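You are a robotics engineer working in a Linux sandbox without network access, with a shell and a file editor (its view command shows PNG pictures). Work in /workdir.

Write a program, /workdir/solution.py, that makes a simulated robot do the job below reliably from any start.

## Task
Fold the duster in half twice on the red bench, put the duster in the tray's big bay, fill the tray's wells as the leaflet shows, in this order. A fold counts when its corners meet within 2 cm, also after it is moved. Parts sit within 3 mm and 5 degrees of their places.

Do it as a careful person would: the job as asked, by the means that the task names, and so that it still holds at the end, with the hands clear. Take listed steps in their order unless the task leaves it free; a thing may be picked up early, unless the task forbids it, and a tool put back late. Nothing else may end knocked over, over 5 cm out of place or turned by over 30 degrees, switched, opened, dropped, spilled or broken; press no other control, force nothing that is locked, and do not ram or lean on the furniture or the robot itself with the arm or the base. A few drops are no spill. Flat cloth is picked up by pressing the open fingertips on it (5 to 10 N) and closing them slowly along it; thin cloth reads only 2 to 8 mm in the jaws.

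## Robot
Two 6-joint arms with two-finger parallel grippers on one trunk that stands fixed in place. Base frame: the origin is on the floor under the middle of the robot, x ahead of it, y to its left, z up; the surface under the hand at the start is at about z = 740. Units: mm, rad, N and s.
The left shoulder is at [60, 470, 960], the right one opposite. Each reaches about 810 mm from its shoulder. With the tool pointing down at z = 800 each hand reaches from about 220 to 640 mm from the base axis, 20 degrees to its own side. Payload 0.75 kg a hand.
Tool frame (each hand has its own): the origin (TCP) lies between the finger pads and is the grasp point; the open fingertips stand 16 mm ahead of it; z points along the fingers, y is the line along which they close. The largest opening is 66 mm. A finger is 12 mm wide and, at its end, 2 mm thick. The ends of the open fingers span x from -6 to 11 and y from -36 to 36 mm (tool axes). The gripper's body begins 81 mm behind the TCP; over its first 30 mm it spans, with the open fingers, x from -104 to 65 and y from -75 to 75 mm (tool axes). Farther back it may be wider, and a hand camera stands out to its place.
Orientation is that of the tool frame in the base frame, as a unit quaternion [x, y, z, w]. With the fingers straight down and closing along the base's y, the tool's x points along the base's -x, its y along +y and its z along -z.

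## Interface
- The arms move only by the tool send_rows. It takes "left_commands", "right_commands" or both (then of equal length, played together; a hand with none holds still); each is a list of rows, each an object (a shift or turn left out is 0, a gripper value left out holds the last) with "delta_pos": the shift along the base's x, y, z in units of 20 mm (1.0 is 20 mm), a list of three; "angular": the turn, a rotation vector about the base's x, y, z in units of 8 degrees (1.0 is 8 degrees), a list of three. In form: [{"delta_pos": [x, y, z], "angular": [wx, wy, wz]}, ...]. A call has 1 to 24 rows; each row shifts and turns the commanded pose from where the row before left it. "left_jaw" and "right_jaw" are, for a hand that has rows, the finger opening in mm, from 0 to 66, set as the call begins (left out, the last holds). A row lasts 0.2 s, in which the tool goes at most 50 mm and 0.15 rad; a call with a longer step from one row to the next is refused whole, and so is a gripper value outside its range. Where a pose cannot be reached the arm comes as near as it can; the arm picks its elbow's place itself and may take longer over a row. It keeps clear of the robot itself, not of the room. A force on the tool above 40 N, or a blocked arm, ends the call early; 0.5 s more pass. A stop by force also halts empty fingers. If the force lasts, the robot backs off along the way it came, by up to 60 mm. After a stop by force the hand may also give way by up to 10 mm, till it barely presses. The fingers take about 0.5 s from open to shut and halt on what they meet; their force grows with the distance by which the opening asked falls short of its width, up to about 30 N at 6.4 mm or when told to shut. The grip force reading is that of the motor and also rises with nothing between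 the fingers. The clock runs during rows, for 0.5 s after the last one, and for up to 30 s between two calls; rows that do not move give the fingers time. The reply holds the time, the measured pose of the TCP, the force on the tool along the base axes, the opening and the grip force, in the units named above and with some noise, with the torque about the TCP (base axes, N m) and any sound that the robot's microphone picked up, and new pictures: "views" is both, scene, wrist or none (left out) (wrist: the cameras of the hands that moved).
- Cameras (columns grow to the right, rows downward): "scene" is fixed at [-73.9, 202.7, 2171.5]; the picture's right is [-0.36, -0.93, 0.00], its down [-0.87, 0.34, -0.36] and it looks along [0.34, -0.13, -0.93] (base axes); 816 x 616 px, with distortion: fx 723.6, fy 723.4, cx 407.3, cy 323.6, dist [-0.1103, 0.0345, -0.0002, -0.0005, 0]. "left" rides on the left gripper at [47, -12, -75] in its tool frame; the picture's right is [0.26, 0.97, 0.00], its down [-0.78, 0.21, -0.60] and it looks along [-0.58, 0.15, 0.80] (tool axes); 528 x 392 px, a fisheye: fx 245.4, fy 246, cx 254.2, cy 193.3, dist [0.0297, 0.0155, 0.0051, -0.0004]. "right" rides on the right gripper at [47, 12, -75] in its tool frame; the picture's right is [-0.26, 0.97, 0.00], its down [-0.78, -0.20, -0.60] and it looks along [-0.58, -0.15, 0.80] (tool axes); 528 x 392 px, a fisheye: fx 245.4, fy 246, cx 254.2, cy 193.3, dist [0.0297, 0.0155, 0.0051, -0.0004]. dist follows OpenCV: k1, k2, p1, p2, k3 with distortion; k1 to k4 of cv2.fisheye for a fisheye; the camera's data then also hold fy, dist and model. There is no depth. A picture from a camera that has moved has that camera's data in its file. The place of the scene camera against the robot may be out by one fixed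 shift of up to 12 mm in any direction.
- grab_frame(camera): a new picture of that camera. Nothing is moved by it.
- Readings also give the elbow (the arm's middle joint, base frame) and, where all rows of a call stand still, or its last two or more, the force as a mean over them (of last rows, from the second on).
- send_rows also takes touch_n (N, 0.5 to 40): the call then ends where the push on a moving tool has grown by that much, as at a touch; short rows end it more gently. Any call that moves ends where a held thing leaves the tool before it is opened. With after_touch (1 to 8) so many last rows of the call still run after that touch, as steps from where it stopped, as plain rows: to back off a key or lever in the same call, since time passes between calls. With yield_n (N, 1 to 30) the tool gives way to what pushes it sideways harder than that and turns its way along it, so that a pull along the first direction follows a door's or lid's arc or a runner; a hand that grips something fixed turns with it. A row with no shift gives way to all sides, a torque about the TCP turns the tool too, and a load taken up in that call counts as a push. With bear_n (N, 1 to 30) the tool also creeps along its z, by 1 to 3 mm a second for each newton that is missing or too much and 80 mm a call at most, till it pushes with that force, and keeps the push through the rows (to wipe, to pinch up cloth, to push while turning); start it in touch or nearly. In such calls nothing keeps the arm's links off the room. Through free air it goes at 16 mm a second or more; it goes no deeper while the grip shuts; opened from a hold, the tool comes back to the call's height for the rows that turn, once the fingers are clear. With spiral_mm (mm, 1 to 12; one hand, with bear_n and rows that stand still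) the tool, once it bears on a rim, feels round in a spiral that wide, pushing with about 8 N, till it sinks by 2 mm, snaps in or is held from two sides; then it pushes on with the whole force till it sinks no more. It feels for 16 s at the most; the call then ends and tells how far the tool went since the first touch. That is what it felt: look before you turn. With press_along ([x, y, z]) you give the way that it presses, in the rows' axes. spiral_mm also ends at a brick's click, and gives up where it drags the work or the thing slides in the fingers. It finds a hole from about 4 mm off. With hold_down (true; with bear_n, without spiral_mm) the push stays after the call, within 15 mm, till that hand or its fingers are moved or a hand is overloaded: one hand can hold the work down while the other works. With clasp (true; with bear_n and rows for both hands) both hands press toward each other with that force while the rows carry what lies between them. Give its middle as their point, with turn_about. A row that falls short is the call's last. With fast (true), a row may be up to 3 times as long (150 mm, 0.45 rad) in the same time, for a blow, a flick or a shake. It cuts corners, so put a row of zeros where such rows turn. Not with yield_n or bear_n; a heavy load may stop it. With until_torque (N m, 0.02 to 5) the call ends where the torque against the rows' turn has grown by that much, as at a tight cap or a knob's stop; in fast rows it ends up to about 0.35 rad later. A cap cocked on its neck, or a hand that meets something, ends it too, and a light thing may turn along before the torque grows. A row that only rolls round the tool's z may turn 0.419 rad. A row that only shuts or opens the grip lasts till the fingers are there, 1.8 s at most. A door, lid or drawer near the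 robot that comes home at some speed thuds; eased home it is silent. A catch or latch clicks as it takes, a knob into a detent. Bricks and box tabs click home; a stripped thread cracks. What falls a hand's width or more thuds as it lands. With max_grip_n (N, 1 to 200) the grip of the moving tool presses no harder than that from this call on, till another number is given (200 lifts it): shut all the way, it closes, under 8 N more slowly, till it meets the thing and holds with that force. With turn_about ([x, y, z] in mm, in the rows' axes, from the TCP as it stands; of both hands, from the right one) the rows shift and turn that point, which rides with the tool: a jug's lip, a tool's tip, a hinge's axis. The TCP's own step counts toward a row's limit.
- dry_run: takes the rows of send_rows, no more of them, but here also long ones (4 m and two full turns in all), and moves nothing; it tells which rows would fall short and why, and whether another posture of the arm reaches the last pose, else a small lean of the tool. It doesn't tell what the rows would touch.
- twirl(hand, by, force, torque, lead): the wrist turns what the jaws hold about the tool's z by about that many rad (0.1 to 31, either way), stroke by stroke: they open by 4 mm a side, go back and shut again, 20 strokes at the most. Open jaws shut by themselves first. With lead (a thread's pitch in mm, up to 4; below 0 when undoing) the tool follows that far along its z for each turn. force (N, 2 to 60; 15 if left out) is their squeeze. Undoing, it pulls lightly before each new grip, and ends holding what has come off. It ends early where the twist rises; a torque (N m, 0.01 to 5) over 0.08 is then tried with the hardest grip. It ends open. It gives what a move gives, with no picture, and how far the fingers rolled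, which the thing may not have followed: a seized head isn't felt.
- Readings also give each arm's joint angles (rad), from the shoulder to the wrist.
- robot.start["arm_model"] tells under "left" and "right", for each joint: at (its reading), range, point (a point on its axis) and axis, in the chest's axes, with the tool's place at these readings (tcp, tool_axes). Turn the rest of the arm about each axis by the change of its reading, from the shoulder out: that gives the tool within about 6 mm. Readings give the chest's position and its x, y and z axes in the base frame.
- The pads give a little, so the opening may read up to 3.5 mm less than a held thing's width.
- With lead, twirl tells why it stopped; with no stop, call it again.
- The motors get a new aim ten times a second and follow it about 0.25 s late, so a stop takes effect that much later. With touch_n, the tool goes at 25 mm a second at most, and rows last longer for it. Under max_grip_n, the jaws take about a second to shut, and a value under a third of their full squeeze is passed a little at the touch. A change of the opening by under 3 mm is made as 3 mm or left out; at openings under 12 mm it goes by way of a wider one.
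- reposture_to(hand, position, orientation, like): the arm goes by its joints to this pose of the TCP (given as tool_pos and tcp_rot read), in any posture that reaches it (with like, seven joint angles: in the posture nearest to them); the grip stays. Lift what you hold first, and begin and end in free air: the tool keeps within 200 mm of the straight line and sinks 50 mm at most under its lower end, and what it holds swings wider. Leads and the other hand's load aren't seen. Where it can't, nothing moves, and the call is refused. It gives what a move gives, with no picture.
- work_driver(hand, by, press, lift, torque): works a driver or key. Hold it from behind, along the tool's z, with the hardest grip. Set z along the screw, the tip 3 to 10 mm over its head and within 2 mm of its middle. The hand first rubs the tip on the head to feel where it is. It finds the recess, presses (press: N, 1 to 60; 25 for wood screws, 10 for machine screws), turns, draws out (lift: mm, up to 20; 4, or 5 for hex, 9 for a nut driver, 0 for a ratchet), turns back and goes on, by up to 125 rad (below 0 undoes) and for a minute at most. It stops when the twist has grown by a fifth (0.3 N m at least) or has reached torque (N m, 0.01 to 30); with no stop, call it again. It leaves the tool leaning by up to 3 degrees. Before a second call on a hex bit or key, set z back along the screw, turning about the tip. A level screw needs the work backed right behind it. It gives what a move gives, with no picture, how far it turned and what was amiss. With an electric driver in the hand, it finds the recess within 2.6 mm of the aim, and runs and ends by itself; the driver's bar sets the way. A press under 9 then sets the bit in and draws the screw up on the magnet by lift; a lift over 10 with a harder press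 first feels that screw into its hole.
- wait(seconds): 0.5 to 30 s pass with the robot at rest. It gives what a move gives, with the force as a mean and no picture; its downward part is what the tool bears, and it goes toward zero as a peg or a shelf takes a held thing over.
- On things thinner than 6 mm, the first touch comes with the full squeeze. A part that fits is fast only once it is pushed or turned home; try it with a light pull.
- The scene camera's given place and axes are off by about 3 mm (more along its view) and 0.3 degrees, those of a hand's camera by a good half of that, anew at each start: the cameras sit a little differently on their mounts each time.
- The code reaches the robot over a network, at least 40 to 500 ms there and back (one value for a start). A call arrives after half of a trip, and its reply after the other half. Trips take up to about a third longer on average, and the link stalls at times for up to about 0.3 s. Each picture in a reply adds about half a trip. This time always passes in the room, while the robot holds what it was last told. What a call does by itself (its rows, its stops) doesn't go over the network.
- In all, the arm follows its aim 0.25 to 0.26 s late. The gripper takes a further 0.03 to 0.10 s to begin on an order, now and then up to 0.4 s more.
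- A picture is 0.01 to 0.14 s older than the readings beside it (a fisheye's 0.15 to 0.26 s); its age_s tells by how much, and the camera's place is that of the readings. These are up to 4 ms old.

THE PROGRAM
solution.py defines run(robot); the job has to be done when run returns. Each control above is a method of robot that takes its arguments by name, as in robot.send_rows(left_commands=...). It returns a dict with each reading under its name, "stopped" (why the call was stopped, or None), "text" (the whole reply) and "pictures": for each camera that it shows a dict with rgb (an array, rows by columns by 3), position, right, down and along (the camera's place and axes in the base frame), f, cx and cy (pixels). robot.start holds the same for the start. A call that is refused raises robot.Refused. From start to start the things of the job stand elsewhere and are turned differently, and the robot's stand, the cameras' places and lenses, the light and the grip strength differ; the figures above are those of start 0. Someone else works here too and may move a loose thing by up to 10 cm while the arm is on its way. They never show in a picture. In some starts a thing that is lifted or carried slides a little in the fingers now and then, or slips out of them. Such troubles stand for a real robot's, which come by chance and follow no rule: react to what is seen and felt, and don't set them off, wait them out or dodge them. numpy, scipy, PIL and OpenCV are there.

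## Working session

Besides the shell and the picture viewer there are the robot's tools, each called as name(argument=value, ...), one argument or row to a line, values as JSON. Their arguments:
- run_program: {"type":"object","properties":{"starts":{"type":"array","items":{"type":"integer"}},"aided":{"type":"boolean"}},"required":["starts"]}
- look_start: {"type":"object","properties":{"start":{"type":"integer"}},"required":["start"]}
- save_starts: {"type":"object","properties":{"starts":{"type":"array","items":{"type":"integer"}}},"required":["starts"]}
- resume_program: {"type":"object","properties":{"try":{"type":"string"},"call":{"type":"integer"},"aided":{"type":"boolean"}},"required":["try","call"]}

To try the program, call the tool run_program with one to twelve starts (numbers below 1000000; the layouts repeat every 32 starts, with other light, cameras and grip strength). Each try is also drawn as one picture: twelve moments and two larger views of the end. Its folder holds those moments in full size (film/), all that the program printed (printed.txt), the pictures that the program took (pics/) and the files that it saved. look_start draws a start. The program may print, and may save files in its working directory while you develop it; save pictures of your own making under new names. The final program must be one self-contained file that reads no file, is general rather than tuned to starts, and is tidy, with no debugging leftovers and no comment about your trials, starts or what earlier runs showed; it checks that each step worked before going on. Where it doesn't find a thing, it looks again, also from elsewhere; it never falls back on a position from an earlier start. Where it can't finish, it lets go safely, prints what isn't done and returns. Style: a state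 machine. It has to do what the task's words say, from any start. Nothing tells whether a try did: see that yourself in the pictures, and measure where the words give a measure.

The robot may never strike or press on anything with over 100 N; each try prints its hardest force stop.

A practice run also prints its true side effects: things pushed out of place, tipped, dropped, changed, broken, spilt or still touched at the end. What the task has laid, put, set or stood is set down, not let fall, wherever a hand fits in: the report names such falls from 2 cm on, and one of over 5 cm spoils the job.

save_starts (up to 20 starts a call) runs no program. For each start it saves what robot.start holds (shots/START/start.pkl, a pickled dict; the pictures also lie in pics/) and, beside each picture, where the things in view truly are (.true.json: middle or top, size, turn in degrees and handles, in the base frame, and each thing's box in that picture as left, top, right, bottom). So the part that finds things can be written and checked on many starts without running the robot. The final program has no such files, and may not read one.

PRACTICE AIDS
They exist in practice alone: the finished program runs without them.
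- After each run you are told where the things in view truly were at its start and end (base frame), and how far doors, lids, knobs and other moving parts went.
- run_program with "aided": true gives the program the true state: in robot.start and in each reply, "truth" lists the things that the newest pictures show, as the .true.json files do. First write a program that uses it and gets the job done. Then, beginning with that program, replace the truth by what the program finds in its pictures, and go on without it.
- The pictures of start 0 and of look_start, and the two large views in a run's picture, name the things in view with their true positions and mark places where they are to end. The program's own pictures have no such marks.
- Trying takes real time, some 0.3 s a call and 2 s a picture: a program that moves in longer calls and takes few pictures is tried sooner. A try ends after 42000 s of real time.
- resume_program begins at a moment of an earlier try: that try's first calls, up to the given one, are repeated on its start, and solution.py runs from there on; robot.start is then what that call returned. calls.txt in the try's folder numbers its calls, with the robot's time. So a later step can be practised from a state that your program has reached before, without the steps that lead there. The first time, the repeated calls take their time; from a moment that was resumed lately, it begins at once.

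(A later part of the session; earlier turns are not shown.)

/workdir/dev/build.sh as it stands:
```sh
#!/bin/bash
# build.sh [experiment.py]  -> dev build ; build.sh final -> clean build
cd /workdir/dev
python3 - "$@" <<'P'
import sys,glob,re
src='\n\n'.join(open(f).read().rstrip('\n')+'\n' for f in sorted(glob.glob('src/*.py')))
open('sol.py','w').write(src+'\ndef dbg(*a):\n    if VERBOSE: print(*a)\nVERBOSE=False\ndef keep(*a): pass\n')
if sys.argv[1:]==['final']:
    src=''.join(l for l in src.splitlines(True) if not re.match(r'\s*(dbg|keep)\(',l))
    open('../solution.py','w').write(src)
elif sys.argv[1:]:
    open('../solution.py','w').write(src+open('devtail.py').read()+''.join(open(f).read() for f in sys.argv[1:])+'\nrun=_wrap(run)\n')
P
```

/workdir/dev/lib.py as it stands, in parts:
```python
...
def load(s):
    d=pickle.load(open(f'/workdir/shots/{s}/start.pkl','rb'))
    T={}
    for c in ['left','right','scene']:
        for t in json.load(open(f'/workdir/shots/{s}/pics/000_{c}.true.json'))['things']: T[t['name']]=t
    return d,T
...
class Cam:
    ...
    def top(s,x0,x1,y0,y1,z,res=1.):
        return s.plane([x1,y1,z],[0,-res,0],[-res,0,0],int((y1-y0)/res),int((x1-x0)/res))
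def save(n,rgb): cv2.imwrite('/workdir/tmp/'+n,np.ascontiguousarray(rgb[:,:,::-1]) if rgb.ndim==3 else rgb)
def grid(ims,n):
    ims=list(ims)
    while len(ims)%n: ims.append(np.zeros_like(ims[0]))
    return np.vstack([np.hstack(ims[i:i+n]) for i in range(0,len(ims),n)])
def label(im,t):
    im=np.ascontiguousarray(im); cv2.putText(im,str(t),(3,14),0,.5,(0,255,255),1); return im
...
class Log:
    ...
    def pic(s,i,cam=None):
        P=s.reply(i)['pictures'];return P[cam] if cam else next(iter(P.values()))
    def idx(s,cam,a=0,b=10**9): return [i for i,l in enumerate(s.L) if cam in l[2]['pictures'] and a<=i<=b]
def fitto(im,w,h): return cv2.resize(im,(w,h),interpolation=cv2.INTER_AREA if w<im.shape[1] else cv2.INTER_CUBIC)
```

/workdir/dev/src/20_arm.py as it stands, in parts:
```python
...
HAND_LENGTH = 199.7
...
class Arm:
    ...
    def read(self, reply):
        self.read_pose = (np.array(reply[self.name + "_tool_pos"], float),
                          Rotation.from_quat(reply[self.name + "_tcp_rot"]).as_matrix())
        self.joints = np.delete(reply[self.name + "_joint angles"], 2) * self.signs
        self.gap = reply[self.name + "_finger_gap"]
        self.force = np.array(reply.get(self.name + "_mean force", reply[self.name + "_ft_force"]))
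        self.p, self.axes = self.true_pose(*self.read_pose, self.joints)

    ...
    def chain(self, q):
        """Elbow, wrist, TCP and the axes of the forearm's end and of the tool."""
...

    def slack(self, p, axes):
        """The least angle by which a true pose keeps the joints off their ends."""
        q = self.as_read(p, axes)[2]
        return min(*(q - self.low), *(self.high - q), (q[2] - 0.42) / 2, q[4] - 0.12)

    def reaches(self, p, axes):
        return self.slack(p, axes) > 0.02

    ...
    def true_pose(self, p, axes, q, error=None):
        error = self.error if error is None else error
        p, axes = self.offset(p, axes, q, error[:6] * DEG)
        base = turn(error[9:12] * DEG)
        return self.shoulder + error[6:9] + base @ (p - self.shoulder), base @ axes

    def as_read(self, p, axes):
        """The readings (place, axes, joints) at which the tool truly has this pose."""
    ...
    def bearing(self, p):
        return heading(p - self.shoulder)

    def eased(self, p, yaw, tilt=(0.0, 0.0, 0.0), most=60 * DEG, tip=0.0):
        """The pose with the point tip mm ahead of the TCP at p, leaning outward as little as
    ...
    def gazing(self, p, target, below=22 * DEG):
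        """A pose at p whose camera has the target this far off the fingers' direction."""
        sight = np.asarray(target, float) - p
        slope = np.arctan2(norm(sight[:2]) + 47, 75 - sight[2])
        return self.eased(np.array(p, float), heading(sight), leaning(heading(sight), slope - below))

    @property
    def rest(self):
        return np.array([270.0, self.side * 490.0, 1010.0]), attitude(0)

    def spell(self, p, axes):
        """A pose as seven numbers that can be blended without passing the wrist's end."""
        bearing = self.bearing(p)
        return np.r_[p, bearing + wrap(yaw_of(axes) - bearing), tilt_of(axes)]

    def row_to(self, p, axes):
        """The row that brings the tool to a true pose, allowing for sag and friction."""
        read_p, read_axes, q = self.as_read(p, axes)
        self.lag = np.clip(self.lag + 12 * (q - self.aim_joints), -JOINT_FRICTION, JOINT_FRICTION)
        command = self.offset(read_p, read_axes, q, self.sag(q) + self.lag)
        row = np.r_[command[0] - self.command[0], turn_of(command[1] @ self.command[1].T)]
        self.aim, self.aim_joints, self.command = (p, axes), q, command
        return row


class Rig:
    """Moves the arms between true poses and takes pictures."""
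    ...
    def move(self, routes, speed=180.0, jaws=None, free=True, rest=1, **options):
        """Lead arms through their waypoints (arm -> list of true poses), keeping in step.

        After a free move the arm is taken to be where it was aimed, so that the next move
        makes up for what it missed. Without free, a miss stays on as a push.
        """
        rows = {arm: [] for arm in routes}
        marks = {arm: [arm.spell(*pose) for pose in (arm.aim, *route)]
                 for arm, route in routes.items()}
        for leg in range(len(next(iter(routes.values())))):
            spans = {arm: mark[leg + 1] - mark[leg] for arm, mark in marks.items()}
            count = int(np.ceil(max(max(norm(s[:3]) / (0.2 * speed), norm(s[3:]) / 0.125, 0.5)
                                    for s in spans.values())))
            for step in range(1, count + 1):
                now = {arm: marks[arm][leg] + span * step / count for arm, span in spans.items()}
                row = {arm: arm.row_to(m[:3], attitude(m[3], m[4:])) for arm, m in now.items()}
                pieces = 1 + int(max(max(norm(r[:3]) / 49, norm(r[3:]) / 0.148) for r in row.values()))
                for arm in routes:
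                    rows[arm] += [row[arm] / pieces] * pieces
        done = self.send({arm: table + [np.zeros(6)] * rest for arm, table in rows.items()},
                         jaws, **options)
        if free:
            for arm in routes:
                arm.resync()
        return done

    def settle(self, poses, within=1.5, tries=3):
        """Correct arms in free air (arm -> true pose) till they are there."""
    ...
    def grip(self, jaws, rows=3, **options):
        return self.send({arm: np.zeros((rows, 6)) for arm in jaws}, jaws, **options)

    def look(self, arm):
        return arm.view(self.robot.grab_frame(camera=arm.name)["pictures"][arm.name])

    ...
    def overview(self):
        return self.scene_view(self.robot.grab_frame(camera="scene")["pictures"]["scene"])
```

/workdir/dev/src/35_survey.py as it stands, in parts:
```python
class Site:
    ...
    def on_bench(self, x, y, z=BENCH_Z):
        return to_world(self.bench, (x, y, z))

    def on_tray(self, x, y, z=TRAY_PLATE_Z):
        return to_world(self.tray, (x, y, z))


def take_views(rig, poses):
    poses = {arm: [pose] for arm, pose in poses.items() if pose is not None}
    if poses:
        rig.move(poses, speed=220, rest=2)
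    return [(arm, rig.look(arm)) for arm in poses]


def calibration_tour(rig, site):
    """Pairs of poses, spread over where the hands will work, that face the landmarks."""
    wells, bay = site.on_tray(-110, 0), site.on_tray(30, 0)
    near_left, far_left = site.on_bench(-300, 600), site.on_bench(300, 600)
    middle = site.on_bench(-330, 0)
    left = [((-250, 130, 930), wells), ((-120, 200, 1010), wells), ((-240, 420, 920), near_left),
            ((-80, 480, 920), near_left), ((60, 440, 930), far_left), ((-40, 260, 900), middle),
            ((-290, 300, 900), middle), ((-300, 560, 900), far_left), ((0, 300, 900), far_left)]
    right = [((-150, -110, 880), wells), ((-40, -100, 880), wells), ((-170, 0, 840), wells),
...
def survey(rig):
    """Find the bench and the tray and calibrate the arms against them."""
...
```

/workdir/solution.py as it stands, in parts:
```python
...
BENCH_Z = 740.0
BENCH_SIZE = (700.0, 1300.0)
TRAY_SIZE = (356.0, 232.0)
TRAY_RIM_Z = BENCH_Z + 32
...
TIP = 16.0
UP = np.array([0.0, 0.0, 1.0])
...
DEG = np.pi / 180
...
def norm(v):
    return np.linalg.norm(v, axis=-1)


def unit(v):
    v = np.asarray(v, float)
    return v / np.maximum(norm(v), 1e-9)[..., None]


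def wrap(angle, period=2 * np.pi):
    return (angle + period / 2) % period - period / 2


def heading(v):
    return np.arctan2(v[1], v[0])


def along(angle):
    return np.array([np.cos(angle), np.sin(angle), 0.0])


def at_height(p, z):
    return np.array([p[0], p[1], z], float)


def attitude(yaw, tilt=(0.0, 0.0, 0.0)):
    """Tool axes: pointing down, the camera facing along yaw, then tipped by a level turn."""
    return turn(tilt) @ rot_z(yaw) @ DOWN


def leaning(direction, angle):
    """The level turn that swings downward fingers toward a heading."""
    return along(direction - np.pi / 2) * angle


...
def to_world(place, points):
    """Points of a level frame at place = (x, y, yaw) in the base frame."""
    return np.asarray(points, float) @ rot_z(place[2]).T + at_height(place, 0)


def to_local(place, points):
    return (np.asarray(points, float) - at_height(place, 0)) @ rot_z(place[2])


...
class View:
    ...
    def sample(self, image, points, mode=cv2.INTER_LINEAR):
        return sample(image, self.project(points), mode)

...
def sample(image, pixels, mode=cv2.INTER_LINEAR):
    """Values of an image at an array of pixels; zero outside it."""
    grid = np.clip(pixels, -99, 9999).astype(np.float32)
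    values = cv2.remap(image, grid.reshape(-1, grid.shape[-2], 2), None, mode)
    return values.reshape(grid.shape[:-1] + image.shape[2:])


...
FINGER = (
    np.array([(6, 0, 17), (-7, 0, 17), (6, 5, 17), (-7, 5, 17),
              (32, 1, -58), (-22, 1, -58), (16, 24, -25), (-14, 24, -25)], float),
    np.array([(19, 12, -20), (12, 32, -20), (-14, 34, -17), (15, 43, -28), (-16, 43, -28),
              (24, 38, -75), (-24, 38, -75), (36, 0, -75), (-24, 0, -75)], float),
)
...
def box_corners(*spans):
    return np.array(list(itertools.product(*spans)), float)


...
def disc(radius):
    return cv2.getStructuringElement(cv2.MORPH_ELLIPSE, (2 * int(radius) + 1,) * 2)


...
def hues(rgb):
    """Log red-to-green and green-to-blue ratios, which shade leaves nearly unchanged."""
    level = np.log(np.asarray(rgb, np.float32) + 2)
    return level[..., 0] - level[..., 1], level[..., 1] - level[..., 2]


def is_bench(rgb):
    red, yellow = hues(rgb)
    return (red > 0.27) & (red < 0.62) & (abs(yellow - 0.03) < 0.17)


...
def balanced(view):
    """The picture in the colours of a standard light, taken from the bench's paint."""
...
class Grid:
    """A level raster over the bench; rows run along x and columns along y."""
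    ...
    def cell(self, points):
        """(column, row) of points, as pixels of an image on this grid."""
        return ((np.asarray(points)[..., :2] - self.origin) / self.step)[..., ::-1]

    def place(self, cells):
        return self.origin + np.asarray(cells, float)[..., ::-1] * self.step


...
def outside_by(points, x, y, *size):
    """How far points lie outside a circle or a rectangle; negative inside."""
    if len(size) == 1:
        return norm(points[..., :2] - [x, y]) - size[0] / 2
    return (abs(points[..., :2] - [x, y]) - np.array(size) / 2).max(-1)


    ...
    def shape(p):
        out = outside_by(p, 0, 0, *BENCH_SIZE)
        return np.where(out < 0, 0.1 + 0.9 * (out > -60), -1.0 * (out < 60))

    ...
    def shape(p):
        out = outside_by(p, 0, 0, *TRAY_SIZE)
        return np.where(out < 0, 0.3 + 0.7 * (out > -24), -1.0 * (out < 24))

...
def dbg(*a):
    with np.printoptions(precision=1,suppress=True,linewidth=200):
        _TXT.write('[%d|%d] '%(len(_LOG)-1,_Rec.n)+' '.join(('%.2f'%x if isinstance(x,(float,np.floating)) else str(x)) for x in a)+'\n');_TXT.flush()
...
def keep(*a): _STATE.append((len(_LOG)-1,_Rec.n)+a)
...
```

View /workdir/start0/pics/000_scene.png

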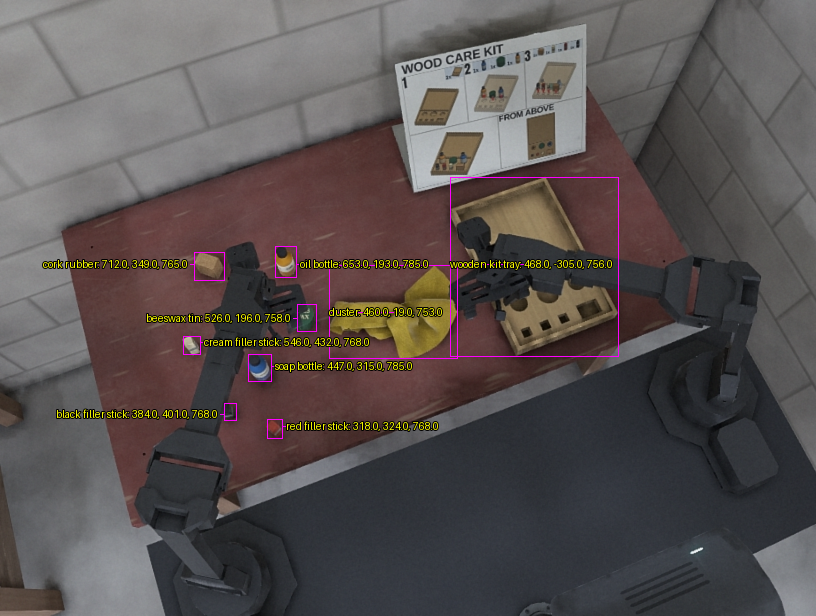

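```bash
cd /workdir/dev && ls ../runs && cat ../runs/008_start12*/log.txt | cut -c1-260 | tail -22; python3 -c "
from lib import *
l=Log(8,12)
I=l.idx('left');print(I)
d,T=load(12)
print(T['duster'])
print(T['cork rubber'])
print(T['wooden kit tray'])
ims=[label(l.pic(i,'left')['rgb'],i) for i in I[-8:]]
save('a.png',grid([fitto(i,396,294) for i in ims],4))
"
```

```text
003_start2
004_start2
005_start2
006_start15
006_start2
006_start31
007_start15
008_start1
008_start12
008_start24
008_start26
[10|3] coarse [600.   0.  -0.] [ 478. -312.   -0.]
[36|14]    >> left hand out of reach, approached as far as the arm can: row 2 (row 2: the arm can't take that pose from this posture; short by 20.0 mm and 0.035 rad)
[38|14] fine [588.6   0.7  -0. ] [ 466.4 -305.1   -0. ] [1.3 2.4 1.8 1.6 1.4 1.2 1.2 1.7 1.6 1.9 1.4 1.3 1.7 1.4 1.5 1.6 1.8 2.1 1.3 2.5 1.7 1.5 1.8 1.3] [-8.5 -0.3 -3.2  0.   0.1  0. ] [ 0.1  0.2 -0.1 -0.5  0.7  1.1  1.2  0.6  2.   0.   0.   0.  -0.9 -1.8 -1.
[38|14]  [[437, 109, 741], [472, 14, 740], [531, -150, 741], [388, 0, 740]] 0.27 793.00
[39|15]    >> left hand out of reach, approached as far as the arm can: row 1 (row 1: the arm can't take that pose from this posture; short by 18.0 mm and 0.052 rad)
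[42|15] see [[437, 109, 741], [472, 14, 740], [531, -150, 741], [388, 0, 740]] 0.27 793.00
[48|20] [2.6 2.6 5.8] [2.4 1.3 1.7]
[49|21] gap 1.90
[55|25] hang [[449, -60, 743], [314, -188, 835], [367, -109, 1073], [422, -98, 819]] 0.13 1098.00
[57|26] hang [[449, -60, 743], [332, -200, 837], [356, -121, 1075], [395, -72, 822]] 0.14 1099.00
[59|27] hang [[449, -60, 743], [376, -198, 836], [356, -134, 1077], [353, -68, 825]] 0.12 1102.00
[61|28] hang [[450, -60, 743], [390, -162, 829], [363, -146, 1078], [319, -110, 825]] 0.11 1102.00
[63|29] hang [[451, -60, 742], [380, -138, 828], [376, -150, 1079], [306, -165, 831]] 0.10 1103.00
[65|30] hang [[456, -63, 743], [374, -132, 826], [389, -144, 1079], [353, -208, 831]] 0.10 1103.00
[70|34] laid [[489, -53, 741], [489, -52, 780], [277, -156, 763], [505, -63, 741]] 0.32 788.00
[73|37]  [[489, -52, 741], [487, -56, 775], [300, -145, 742], [500, -65, 741]] 0.32 781.00
[77|38] see [[489, -52, 741], [487, -56, 775], [300, -145, 742], [500, -65, 741]] 0.32 781.00
[0, 2, 5, 8, 12, 15, 19, 22, 25, 29, 32, 34, 37, 40, 55, 57, 59, 61, 63, 65, 75]
{'name': 'duster', 'centre': [470.0, -4.0, 755.0], 'corners': [[437.0, 109.0, 741.0], [472.0, -158.0, 753.0], [531.0, -150.0, 741.0], [518.0, 104.0, 748.0]], 'top_z': 793.0, 'own_corners': [[437.0, 109.0, 741.0], [472.0, 14.0, 740.0], [531.0, -150.0, 741.0], [388.0, 0.0, 740.0]], 'lies_open': 0.27, 'box': [339, 267, 444, 373]}
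{'name': 'cork rubber', 'centre': [543.0, 469.0, 765.0], 'size': [46.0, 30.0, 50.0], 'yaw': 151.0, 'tilt': 0, 'foot_top_z': [740.0, 790.0], 'box': [179, 429, 204, 457]}
{'name': 'wooden kit tray', 'centre': [468.0, -305.0, 756.0], 'size': [232.0, 356.0, 32.0], 'yaw': -90.0, 'tilt': 0, 'foot_top_z': [740.0, 772.0], 'box': [403, 163, 569, 333]}
```

View /workdir/tmp/a.png

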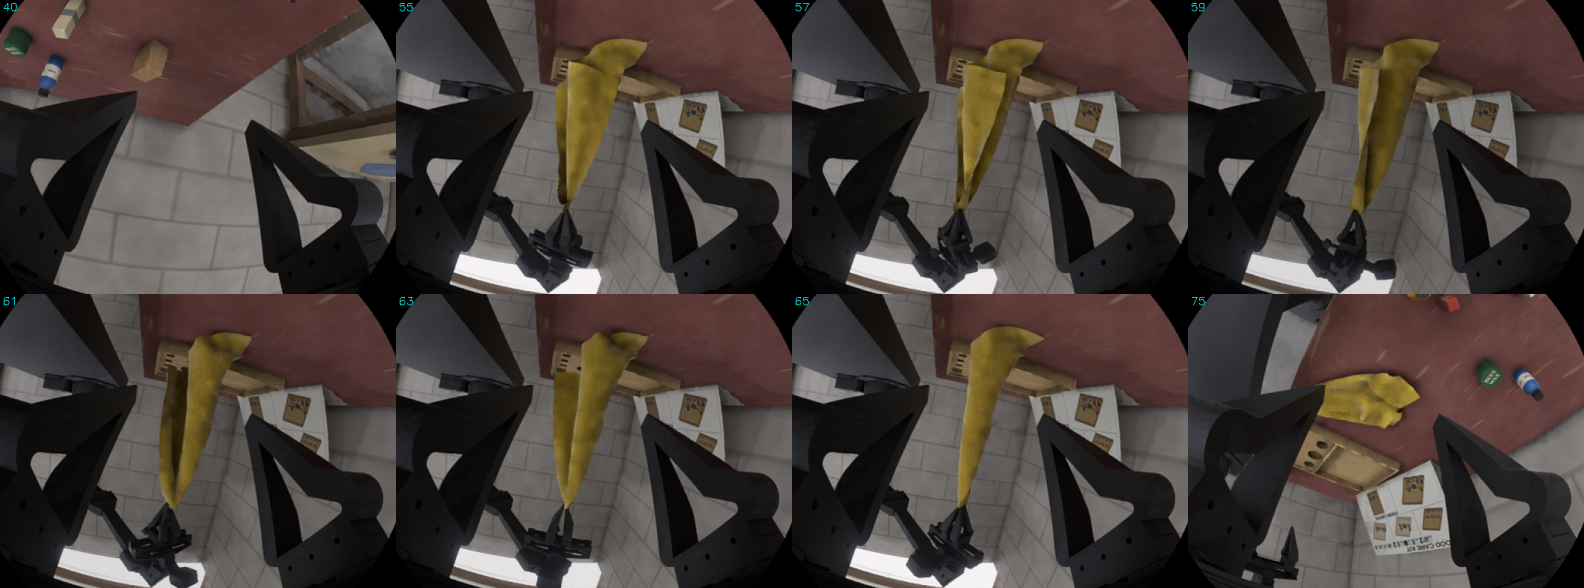

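```bash
cd /workdir/dev && cat > m1.py <<'E'
from lib import *
ims=[]
for s in range(32):
    d,T=load(s)
    im=np.full((190,260,3),40,np.uint8)
    f=lambda x,y:(int((620-y)/4.4),int((900-x)/4.4))
    t=T['wooden kit tray']['centre'];bx,by=t[0]+122,t[1]+305
    cv2.rectangle(im,f(bx-350,by+650),f(bx+350,by-650),(90,50,50),-1)
    cv2.rectangle(im,f(t[0]-178,t[1]+116),f(t[0]+178,t[1]-116),(160,130,90),-1)
    for sy in(470,-470): cv2.circle(im,f(60,sy),int(690/4.4),(0,160,0),1)
    for n,p in T.items():
        if any(k in n for k in('bottle','tin','stick','cork')): cv2.circle(im,f(*p['centre'][:2]),int(p['size'][0]/8.8+1),(255,255,255) if 'bottle' in n else (100,200,255),-1)
    if 'duster' in T: cv2.fillPoly(im,[np.array([f(*c[:2]) for c in T['duster']['corners']])],(200,180,0))
    cv2.rectangle(im,f(bx-335,125),f(bx-85,-125),(255,0,255),1)
    ims.append(label(im,f'{s} {bx:.0f},{by:.0f}'))
save('a.png',grid(ims,6))
E
python3 m1.py; python3 -c "
from lib import *
l=Log(8,12)
save('b.png',grid([label(l.pic(i)['rgb'],i) for i in (29,32,8)],3))
for i in (29,32,8):print(l.pic(i)['position'])
"
```

```text
[615.5 330.2 940.4]
[316.9 391.  928.6]
[ 222.9  477.7 1084.1]
```

View /workdir/tmp/a.png

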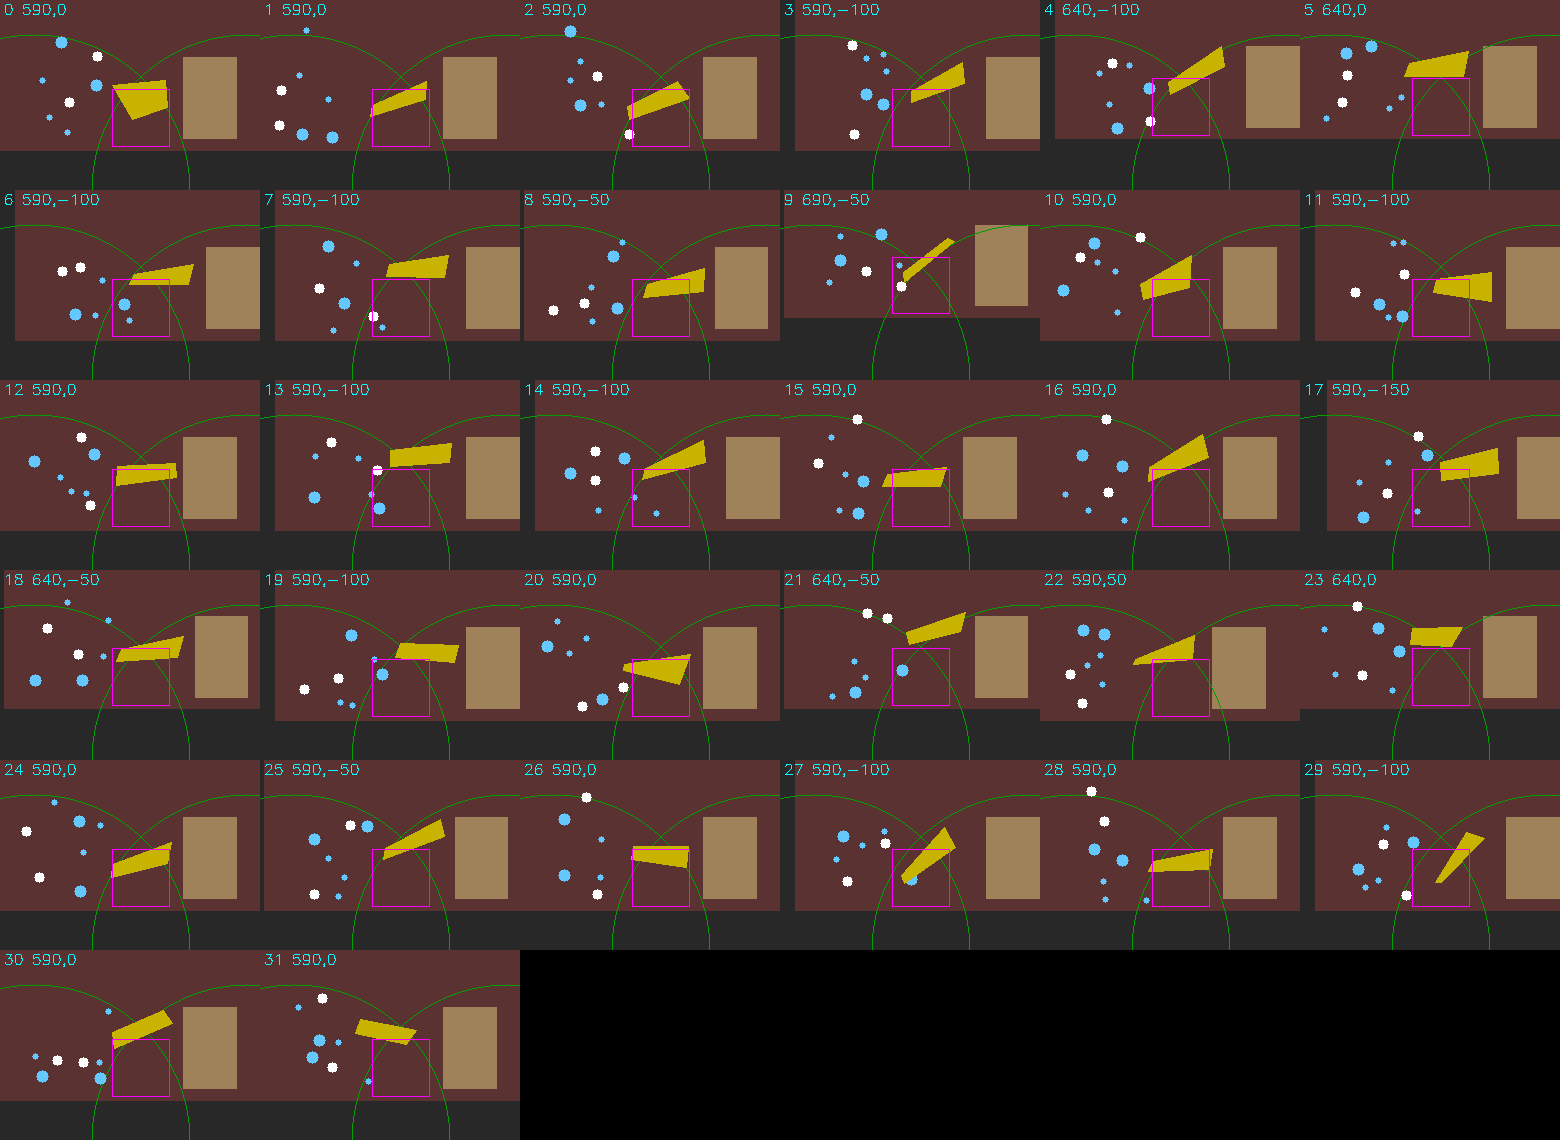

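View /workdir/tmp/b.png

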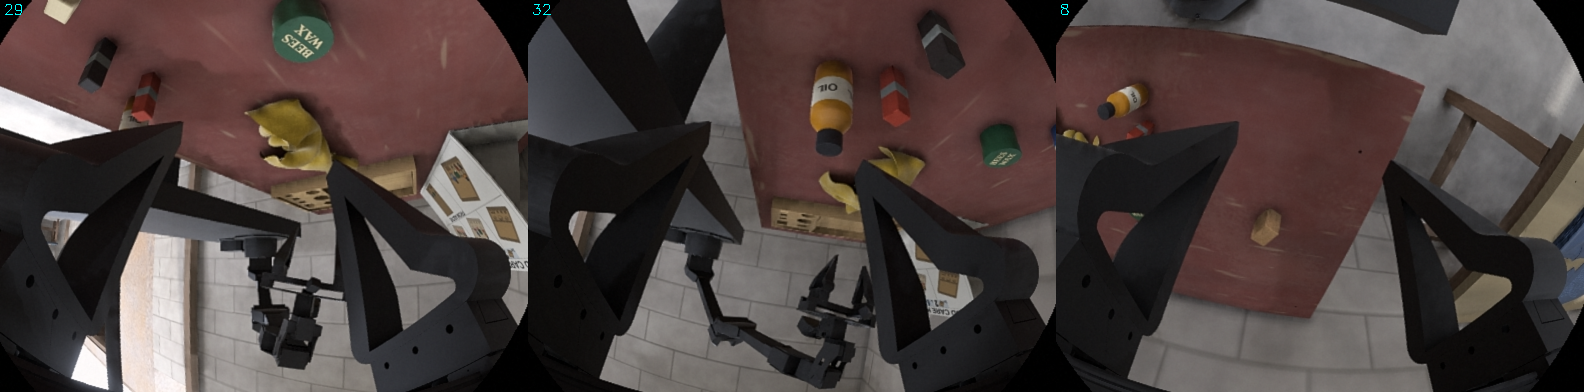

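```bash
cd /workdir/dev && python3 -c "
from lib import *
ims=[]
for s in (0,3,9,14,20,27):
    d,T=load(s);c=Cam(d['pictures']['scene']);print(c.p, d['chest position'])
    im=(c.top(50,350,-400,400,833,1.5).astype(float)*1.8).clip(0,255).astype(np.uint8)
    for x in(150,200):cv2.line(im,(0,int((350-x)/1.5)),(60,int((350-x)/1.5)),(0,255,0));cv2.line(im,(250,int((350-x)/1.5)),(280,int((350-x)/1.5)),(0,255,0))
    ims.append(label(im,s))
save('a.png',grid(ims,3))
print(np.array(d['arm_model']['left']['range']))
"
```

```text
[ -73.9  202.7 2171.5] [-0.1, -0.0, 959.9]
[ 105.7  -40.6 2032.6] [0.0, -0.1, 960.0]
[ 305.4 -261.7 1926. ] [0.2, 0.1, 959.9]
[ 228.7 -371.1 1869.9] [0.0, 0.0, 959.9]
[ 115.5  183.3 2012.2] [-0.1, -0.0, 960.0]
[ 166.4 -286.9 1839.8] [-0.0, -0.0, 960.1]
[[-3.05  3.05]
 [-1.82  1.22]
 [ 0.    0.  ]
 [ 0.03  3.11]
 [-3.05  3.05]
 [-1.83  2.2 ]
 [-3.05  3.05]]
```

View /workdir/tmp/a.png

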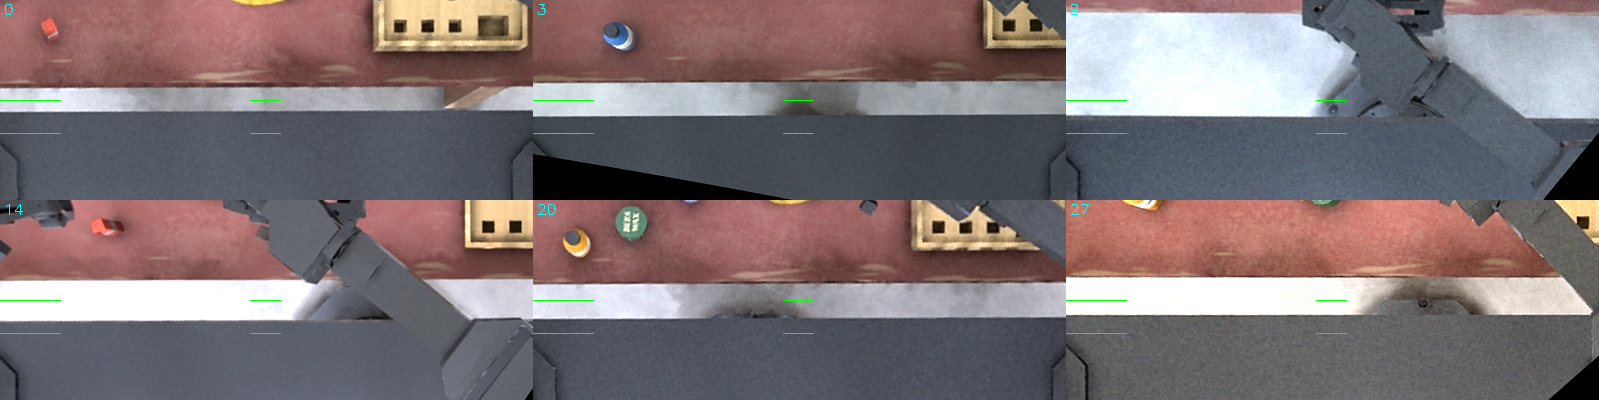

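```bash
cd /workdir/dev && python3 - <<'E'
import re
s=open('src/20_arm.py').read()
s=s.replace('''    def slack(self, p, axes):
        """The least angle by which a true pose keeps the joints off their ends."""
        q = self.as_read(p, axes)[2]
        return min(*(q - self.low), *(self.high - q), (q[2] - 0.42) / 2, q[4] - 0.12)
''','''    def slack(self, p, axes):
        """The least angle by which a true pose keeps the joints off their ends, and the
        elbow and the wrist from standing straight."""
        q = self.as_read(p, axes)[2]
        return min(*(q - self.low - 0.05), *(self.high - q - 0.05), (q[2] - 0.42) / 2,
                   q[4] - 0.2, 1.45 - abs(q[3]))
''')
s=s.replace('''        slope = np.arctan2(norm(sight[:2]) + 47, 75 - sight[2])
        return self.eased(np.array(p, float), heading(sight), leaning(heading(sight), slope - below))
''','''        slope = np.arctan2(norm(sight[:2]) + 47, 75 - sight[2])
        poses = (self.eased(np.array(p, float), heading(sight),
                            leaning(heading(sight), (slope - below) * share))
                 for share in (1, 0.8, 0.6, 0.4, 0))
        return next(filter(None, poses), None)
''')
s=s.replace('''    def row_to(self, p, axes):''','''    def way(self, start, end, count):
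        """Poses from start to end: straight, or by the joints where that would flip the wrist."""
        marks = np.linspace(self.spell(*start), self.spell(*end), count + 1)[1:]
        poses = [(mark[:3], attitude(mark[3], mark[4:])) for mark in marks]
        least = min(self.slack(*start), self.slack(*end), 0) - 0.06
        if all(self.slack(*pose) > least for pose in poses[::2]):
            return poses
        dbg("by joints", self.name, start[0], end[0])
        joints = np.linspace(self.as_read(*start)[2], self.as_read(*end)[2], count + 1)[1:]
        return [self.true_pose(*self.chain(q)[2::2], q) for q in joints]

    def row_to(self, p, axes):''')
a=s.index("        marks = {arm: [arm.spell(*pose)");b=s.index("                pieces = 1 +")
s=s[:a]+'''        for leg in zip(*routes.values()):
            spans = [arm.spell(*pose) - arm.spell(*arm.aim) for arm, pose in zip(routes, leg)]
            count = int(np.ceil(max(max(norm(s[:3]) / (0.2 * speed), norm(s[3:]) / 0.125, 0.5)
                                    for s in spans)))
            for poses in zip(*[arm.way(arm.aim, pose, count) for arm, pose in zip(routes, leg)]):
                row = {arm: arm.row_to(*pose) for arm, pose in zip(routes, poses)}
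'''+s[b:]
open('src/20_arm.py','w').write(s)
E
cat > src/27_room.py <<'E'
# ---------------------------------------------------------------- room for the hands

@dataclass
class Block:
    """An upright obstacle: its place (x, y, yaw), its diameter or two sides, and its top."""
    place: tuple
    size: tuple
    top: float

    def distance(self, points):
        return np.maximum(outside_by(to_local(self.place, points), 0, 0, *self.size),
                          np.asarray(points)[..., 2] - self.top)


SHOULDER_BEAM = Block((60, 0, 0), (244, 1200), 865)
TRAVEL_Z = BENCH_Z + 160


def lattice(*spans, step=16):
    return box_corners(*(np.linspace(a, b, 2 + int((b - a) / step)) for a, b in spans))


HAND_BODY = np.r_[lattice((-35, 65), (-75, 75), (-170, -81), step=22),
                  lattice((-104, -35), (-30, 30), (-111, -81), step=22),
                  lattice((-135, -60), (-30, 30), (-180, -111), step=30)]
FINGER_BODY = np.concatenate([(piece[:, None] + piece[None])[np.triu_indices(len(piece))] / 2
                              for piece in FINGER])


def hand_points(pose, gap):
    finger = FINGER_BODY + [0, gap / 2, 0]
    return pose[0] + np.r_[HAND_BODY, finger, finger * [1, -1, 1]] @ pose[1].T


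def room(pose, gap, blocks):
    """How far the hand keeps from the blocks, and its body from the bench."""
    points = hand_points(pose, gap)
    return min(points[:len(HAND_BODY), 2].min() - BENCH_Z - 5,
               SHOULDER_BEAM.distance(points).min() - 12,
               *(block.distance(points).min() for block in blocks))


def pitched(p, yaw, pitch, tip=0.0):
    """The pose with level jaws, leaning along yaw, whose point tip mm ahead of the TCP is at p."""
    axes = attitude(yaw, leaning(yaw, pitch))
    return np.asarray(p, float) - axes[:, 2] * tip, axes


def shifted(pose, by):
    return pose[0] + by, pose[1]


def best_pose(arm, p, cost, gap, blocks, tip=0.0, margin=8.0, also=lambda pose: True):
    """The pose with level jaws at p of the least cost(yaw, pitch) that has reach and room."""
    choices = itertools.product(np.arange(-180, 180, 7.5) * DEG, np.arange(-50, 51, 5) * DEG)
    for price, yaw, pitch in sorted((cost(*choice), *choice) for choice in choices):
        if price == np.inf:
            break
        pose = pitched(p, yaw, pitch, tip)
        wrist = norm(pose[0] - pose[1][:, 2] * HAND_LENGTH - arm.shoulder)
        if wrist < 595 and room(pose, gap, blocks) > margin and arm.reaches(*pose) and also(pose):
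            return pose
    return None


def aloft(arm, pose, z=TRAVEL_Z):
    """The pose raised to at least this height, drawn in toward the shoulder if it has to be."""
    p = at_height(pose[0], max(pose[0][2], z))
    for back in range(0, 90, 10):
        if arm.slack(p - along(arm.bearing(p)) * back, pose[1]) > -0.02:
            return p - along(arm.bearing(p)) * back, pose[1]
    return p, pose[1]


def travel(rig, poses, jaws=None, speed=220.0, **options):
    """Take hands to their poses (arm -> pose) over the top of what stands on the bench."""
    return rig.move({arm: [aloft(arm, arm.aim), aloft(arm, pose), pose]
                     for arm, pose in poses.items()}, speed, jaws, rest=2, **options)
E
cat > src/40_cloth.py <<'E'
# ---------------------------------------------------------------- seeing the duster

DUSTER = 250.0
CLOTH_Z = BENCH_Z + 2
CLOTH_GRID = Grid((170, 860), (-560, 400), 1.5)


def is_cloth(rgb):
    red, yellow = hues(rgb)
    return (yellow > 0.58) & (red > 0.02) & (red < 0.32)


def largest_patch(mask):
    count, labels, stats, _ = cv2.connectedComponentsWithStats(mask.astype(np.uint8))
    return labels == 1 + np.argmax(stats[1:, cv2.CC_STAT_AREA]) if count > 1 else mask > 0


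def cloth_pixels(view):
    """Where a picture shows the duster, and where the bare bench."""
    rgb = cv2.GaussianBlur(balanced(view), (0, 0), 0.8)
    sure = cv2.morphologyEx(is_cloth(rgb).astype(np.uint8), cv2.MORPH_OPEN, disc(1))
    fringe = (cv2.dilate(sure, disc(1)) > 0) & (hues(rgb)[1] > 0.45)
    return fringe.astype(np.uint8), is_bench(rgb).astype(np.uint8)


@dataclass
class Corner:
    point: np.ndarray
    angle: float
    sides: np.ndarray       # the two directions in which the outline leaves it
    index: int

    @property
    def inward(self):
        return unit(self.sides.sum(0))


class Outline:
    """The duster's outline on the bench, carved out of several views."""

    def __init__(self, views, z=CLOTH_Z):
        points = CLOTH_GRID.points(z)
        seen, cloth, bench = np.zeros((3,) + points.shape[:2])
        for view in views:
            layers = np.dstack([view.clear, *cloth_pixels(view)]) * view.clear[..., None]
            layers = view.sample(layers.astype(np.float32), points) > 0.5
            seen, cloth, bench = seen + layers[..., 0], cloth + layers[..., 1], bench + layers[..., 2]
        mask = ((2 * cloth >= np.maximum(seen, 1)) & (bench == 0)).astype(np.uint8)
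        self.mask = ndimage.binary_fill_holes(
            largest_patch(cv2.morphologyEx(mask, cv2.MORPH_CLOSE, disc(2)))).astype(np.uint8)
        self.area = self.mask.sum() * CLOTH_GRID.step ** 2
        self.found = self.area > 1500
        if self.found:
            cells = cv2.findContours(self.mask, cv2.RETR_EXTERNAL, cv2.CHAIN_APPROX_NONE)[0][0][:, 0]
            loop = ndimage.gaussian_filter1d(CLOTH_GRID.place(cells), 1.0, axis=0, mode="wrap")
            run = np.r_[0, np.cumsum(norm(np.diff(loop, axis=0)))]
            marks = np.arange(run[-1])
            self.points = np.c_[np.interp(marks, run, loop[:, 0]), np.interp(marks, run, loop[:, 1]),
                                np.full(len(marks), z)]
            self.middle = points[self.mask > 0].mean(0)

    def covers(self, points):
        return sample(self.mask, CLOTH_GRID.cell(np.atleast_2d(points)), cv2.INTER_NEAREST) > 0

    def stretch(self, start, end):
        return self.points[np.arange(start, end) % len(self.points)]

    def corners(self, widest=135 * DEG):
        """The convex corners, with their sides fitted as straight lines."""
        ahead, behind = (unit(np.roll(self.points, k, 0) - self.points) for k in (-18, 18))
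        angles = np.arccos(np.clip((ahead * behind).sum(1), -1, 1))
        angles[~self.covers(self.points + unit(ahead + behind) * 6)] = np.pi
        found = []
        for i in np.flatnonzero((angles == ndimage.minimum_filter1d(angles, 31, mode="wrap"))
                                & (angles < widest)):
            runs = self.stretch(i + 5, i + 32), self.stretch(i - 31, i - 4)[::-1]
            sides = unit([run[14:].mean(0) - run[:13].mean(0) for run in runs])
            angle = np.arccos(np.clip(sides[0] @ sides[1], -1, 1))
            found.append(Corner(self.points[i] - unit(sides.sum(0)) * 2.5, angle, sides, i))
        return found
E
cat >> src/35_survey.py <<'E'
E
python3 - <<'E'
s=open('/workdir/dev/src/35_survey.py').read()
s=s.replace('''        return to_world(self.tray, (x, y, z))
''','''        return to_world(self.tray, (x, y, z))

    @property
    def front(self):
        """The x of the bench's near edge."""
        return self.on_bench(-BENCH_SIZE[0] / 2, -self.bench[1])[0]

    @property
    def lane(self):
        """The y of the strip beside the tray in which the duster is worked on."""
        return max(self.tray[1] + TRAY_SIZE[1] / 2 + DUSTER / 2 + 45, -40.0)

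    def fixtures(self):
        """The tray, and the space behind it, where the leaflet slopes back."""
        return [Block(self.tray, TRAY_SIZE, TRAY_RIM_Z)] + [
            Block((*self.on_tray(420 + back, 0)[:2], self.tray[2]), (400, 660), BENCH_Z + top)
            for back, top in ((0, 100), (25, 190), (50, 285))]
''')
open('/workdir/dev/src/35_survey.py','w').write(s)
E
cat > common.py <<'E'

def tr(robot,tag=''):
    d=robot.truth.get('duster')
    if not d: return
    dbg('TRUTH',tag,np.array(d['own_corners']).astype(int).tolist(),d.get('lies_open'),d['top_z'],{k:v for k,v in d.items() if k not in('name','centre','corners','top_z','own_corners','lies_open','box')})
    return np.array(d['own_corners'])
E
cat > exp4.py <<'E'

def see_cloth(rig,site,at=None):
    c=np.array([site.front+170,site.lane,BENCH_Z]) if at is None else at
    travel(rig,{a:a.gazing(np.array([min(c[0],450),site.lane+a.side*235,1010]),c) for a in rig.arms})
    views=[rig.look(a) for a in rig.arms]+[rig.overview()]
    o=Outline(views);C=tr(rig.robot,'see');keep('outline',o.points if o.found else None,[(k.point,k.angle) for k in o.corners()],C)
    dbg('area',o.area/62500)
    return o
def pinch(rig,site,plan,gap=40):
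    travel(rig,{a:shifted(P,UP*35) for a,P in plan.items()},jaws={a:gap for a in plan})
    rig.settle({a:shifted(P,UP*35) for a,P in plan.items()})
    for a in plan: rig.look(a)
    rig.move({a:[shifted(P,-UP*10)] for a,P in plan.items()},speed=60,free=False)
    rig.grip({a:0 for a in plan},rows=6,max_grip_n=40)
    dbg('pinch',[(a.p-P[0],a.force,a.gap) for a,P in plan.items()])
    rig.move({a:[shifted(P,UP*30)] for a,P in plan.items()},speed=80)
    for a in plan: rig.look(a)
    dbg('gaps',[a.gap for a in plan])
    return all(a.gap>.5 for a in plan)
def pinch_pose(arm,site,p,yaw,gap=40):
    b=arm.bearing(p)
    return best_pose(arm,at_height(p,BENCH_Z+1),lambda y,t:abs(wrap(y-yaw,np.pi))+.7*abs(t)+.1*abs(wrap(y-b)),gap,site.fixtures(),tip=TIP,margin=3)
def hold(arm,p):
    p=np.array(p,float)
    return arm.eased(p,-arm.side*70*DEG,leaning(-arm.side*70*DEG,20*DEG),tip=TIP)
def spread(rig,site,span,length):
    def both(x,z,s=span): return {a:hold(a,(x,site.lane+a.side*s/2,z)) for a in rig.arms}
    def go(*W,**k):
        W=[both(*w) for w in W];rig.move({a:[w[a] for w in W] for a in rig.arms},**k)
    f=site.front
    go((f+120,1040,span-30),speed=120);go((f-25,1040),speed=120,rest=3);rig.look(rig.left);tr(rig.robot,'hang');dbg([a.force for a in rig.arms])
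    go((f-25,740+length-70),(f+80,800),(f+length+10,785),speed=90)
    go((f+length+45,752),speed=60);rig.overview();tr(rig.robot,'laid');dbg([a.gap for a in rig.arms])
    rig.grip({a:40 for a in rig.arms})
def run(robot):
    g=Rig(robot);L,R=g.arms
    site,_=survey(g)
    o=see_cloth(g,site,site.on_bench(-100,-20))
    C=tr(robot)
    k=min(o.corners(),key=lambda k:norm(k.point-C[2]))
    dbg('corner',k.point,k.angle/DEG)
    best=None
    for sgn in(1,-1):
        run_=o.stretch(k.index+sgn*70-15,k.index+sgn*70+15);q=run_.mean(0);t=unit(run_[-1]-run_[0]);n=np.cross(UP,t)
        if not o.covers(q+n*8)[0]: n=-n
        bend=abs(np.cross(unit(q-k.point),t)[2])
        if best is None or bend<best[0]: best=bend,q,t,n
    _,q,t,n=best;dbg('edge',q,best[0])
    P=pinch_pose(R,site,q+n*10,heading(n))
    if not pinch(g,site,{R:P}): return
    x=site.front+130;y=site.lane
    g.move({R:[R.eased(at_height(o.middle,1000)*[0,1,1]+[min(o.middle[0],500),-30,0],70*DEG),hold(R,(x,y+30,1130))]},speed=130)
    g.move({L:[L.gazing([x,y+300,930],[x,y,800])]});g.look(L);tr(robot,'hang')
    g.move({R:[hold(R,(x,y-40,1060)),hold(R,(x,y-170,960)),hold(R,(x,y-270,860))]},speed=90)
    g.move({L:[L.gazing([x,y+150,920],[x,y,740])]})
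    o=Outline([g.look(L),g.look(R),g.overview()]);C=tr(robot,'trail');keep('outline',o.points,[(k.point,k.angle) for k in o.corners()],C)
    tipp=R.p+R.axes[:,2]*TIP
    k=max(o.corners(),key=lambda k:norm(k.point-tipp));dbg('tip',k.point,k.angle/DEG,norm(k.point-tipp))
    if not pinch(g,site,{L:pinch_pose(L,site,k.point+k.inward*20,heading(k.inward))}): return
    spread(g,site,norm(k.point-tipp)-25,200)
    see_cloth(g,site)
E
./build.sh common.py exp4.py; python3 -c "import ast;ast.parse(open('/workdir/solution.py').read())"
```

```text
(no output)
```

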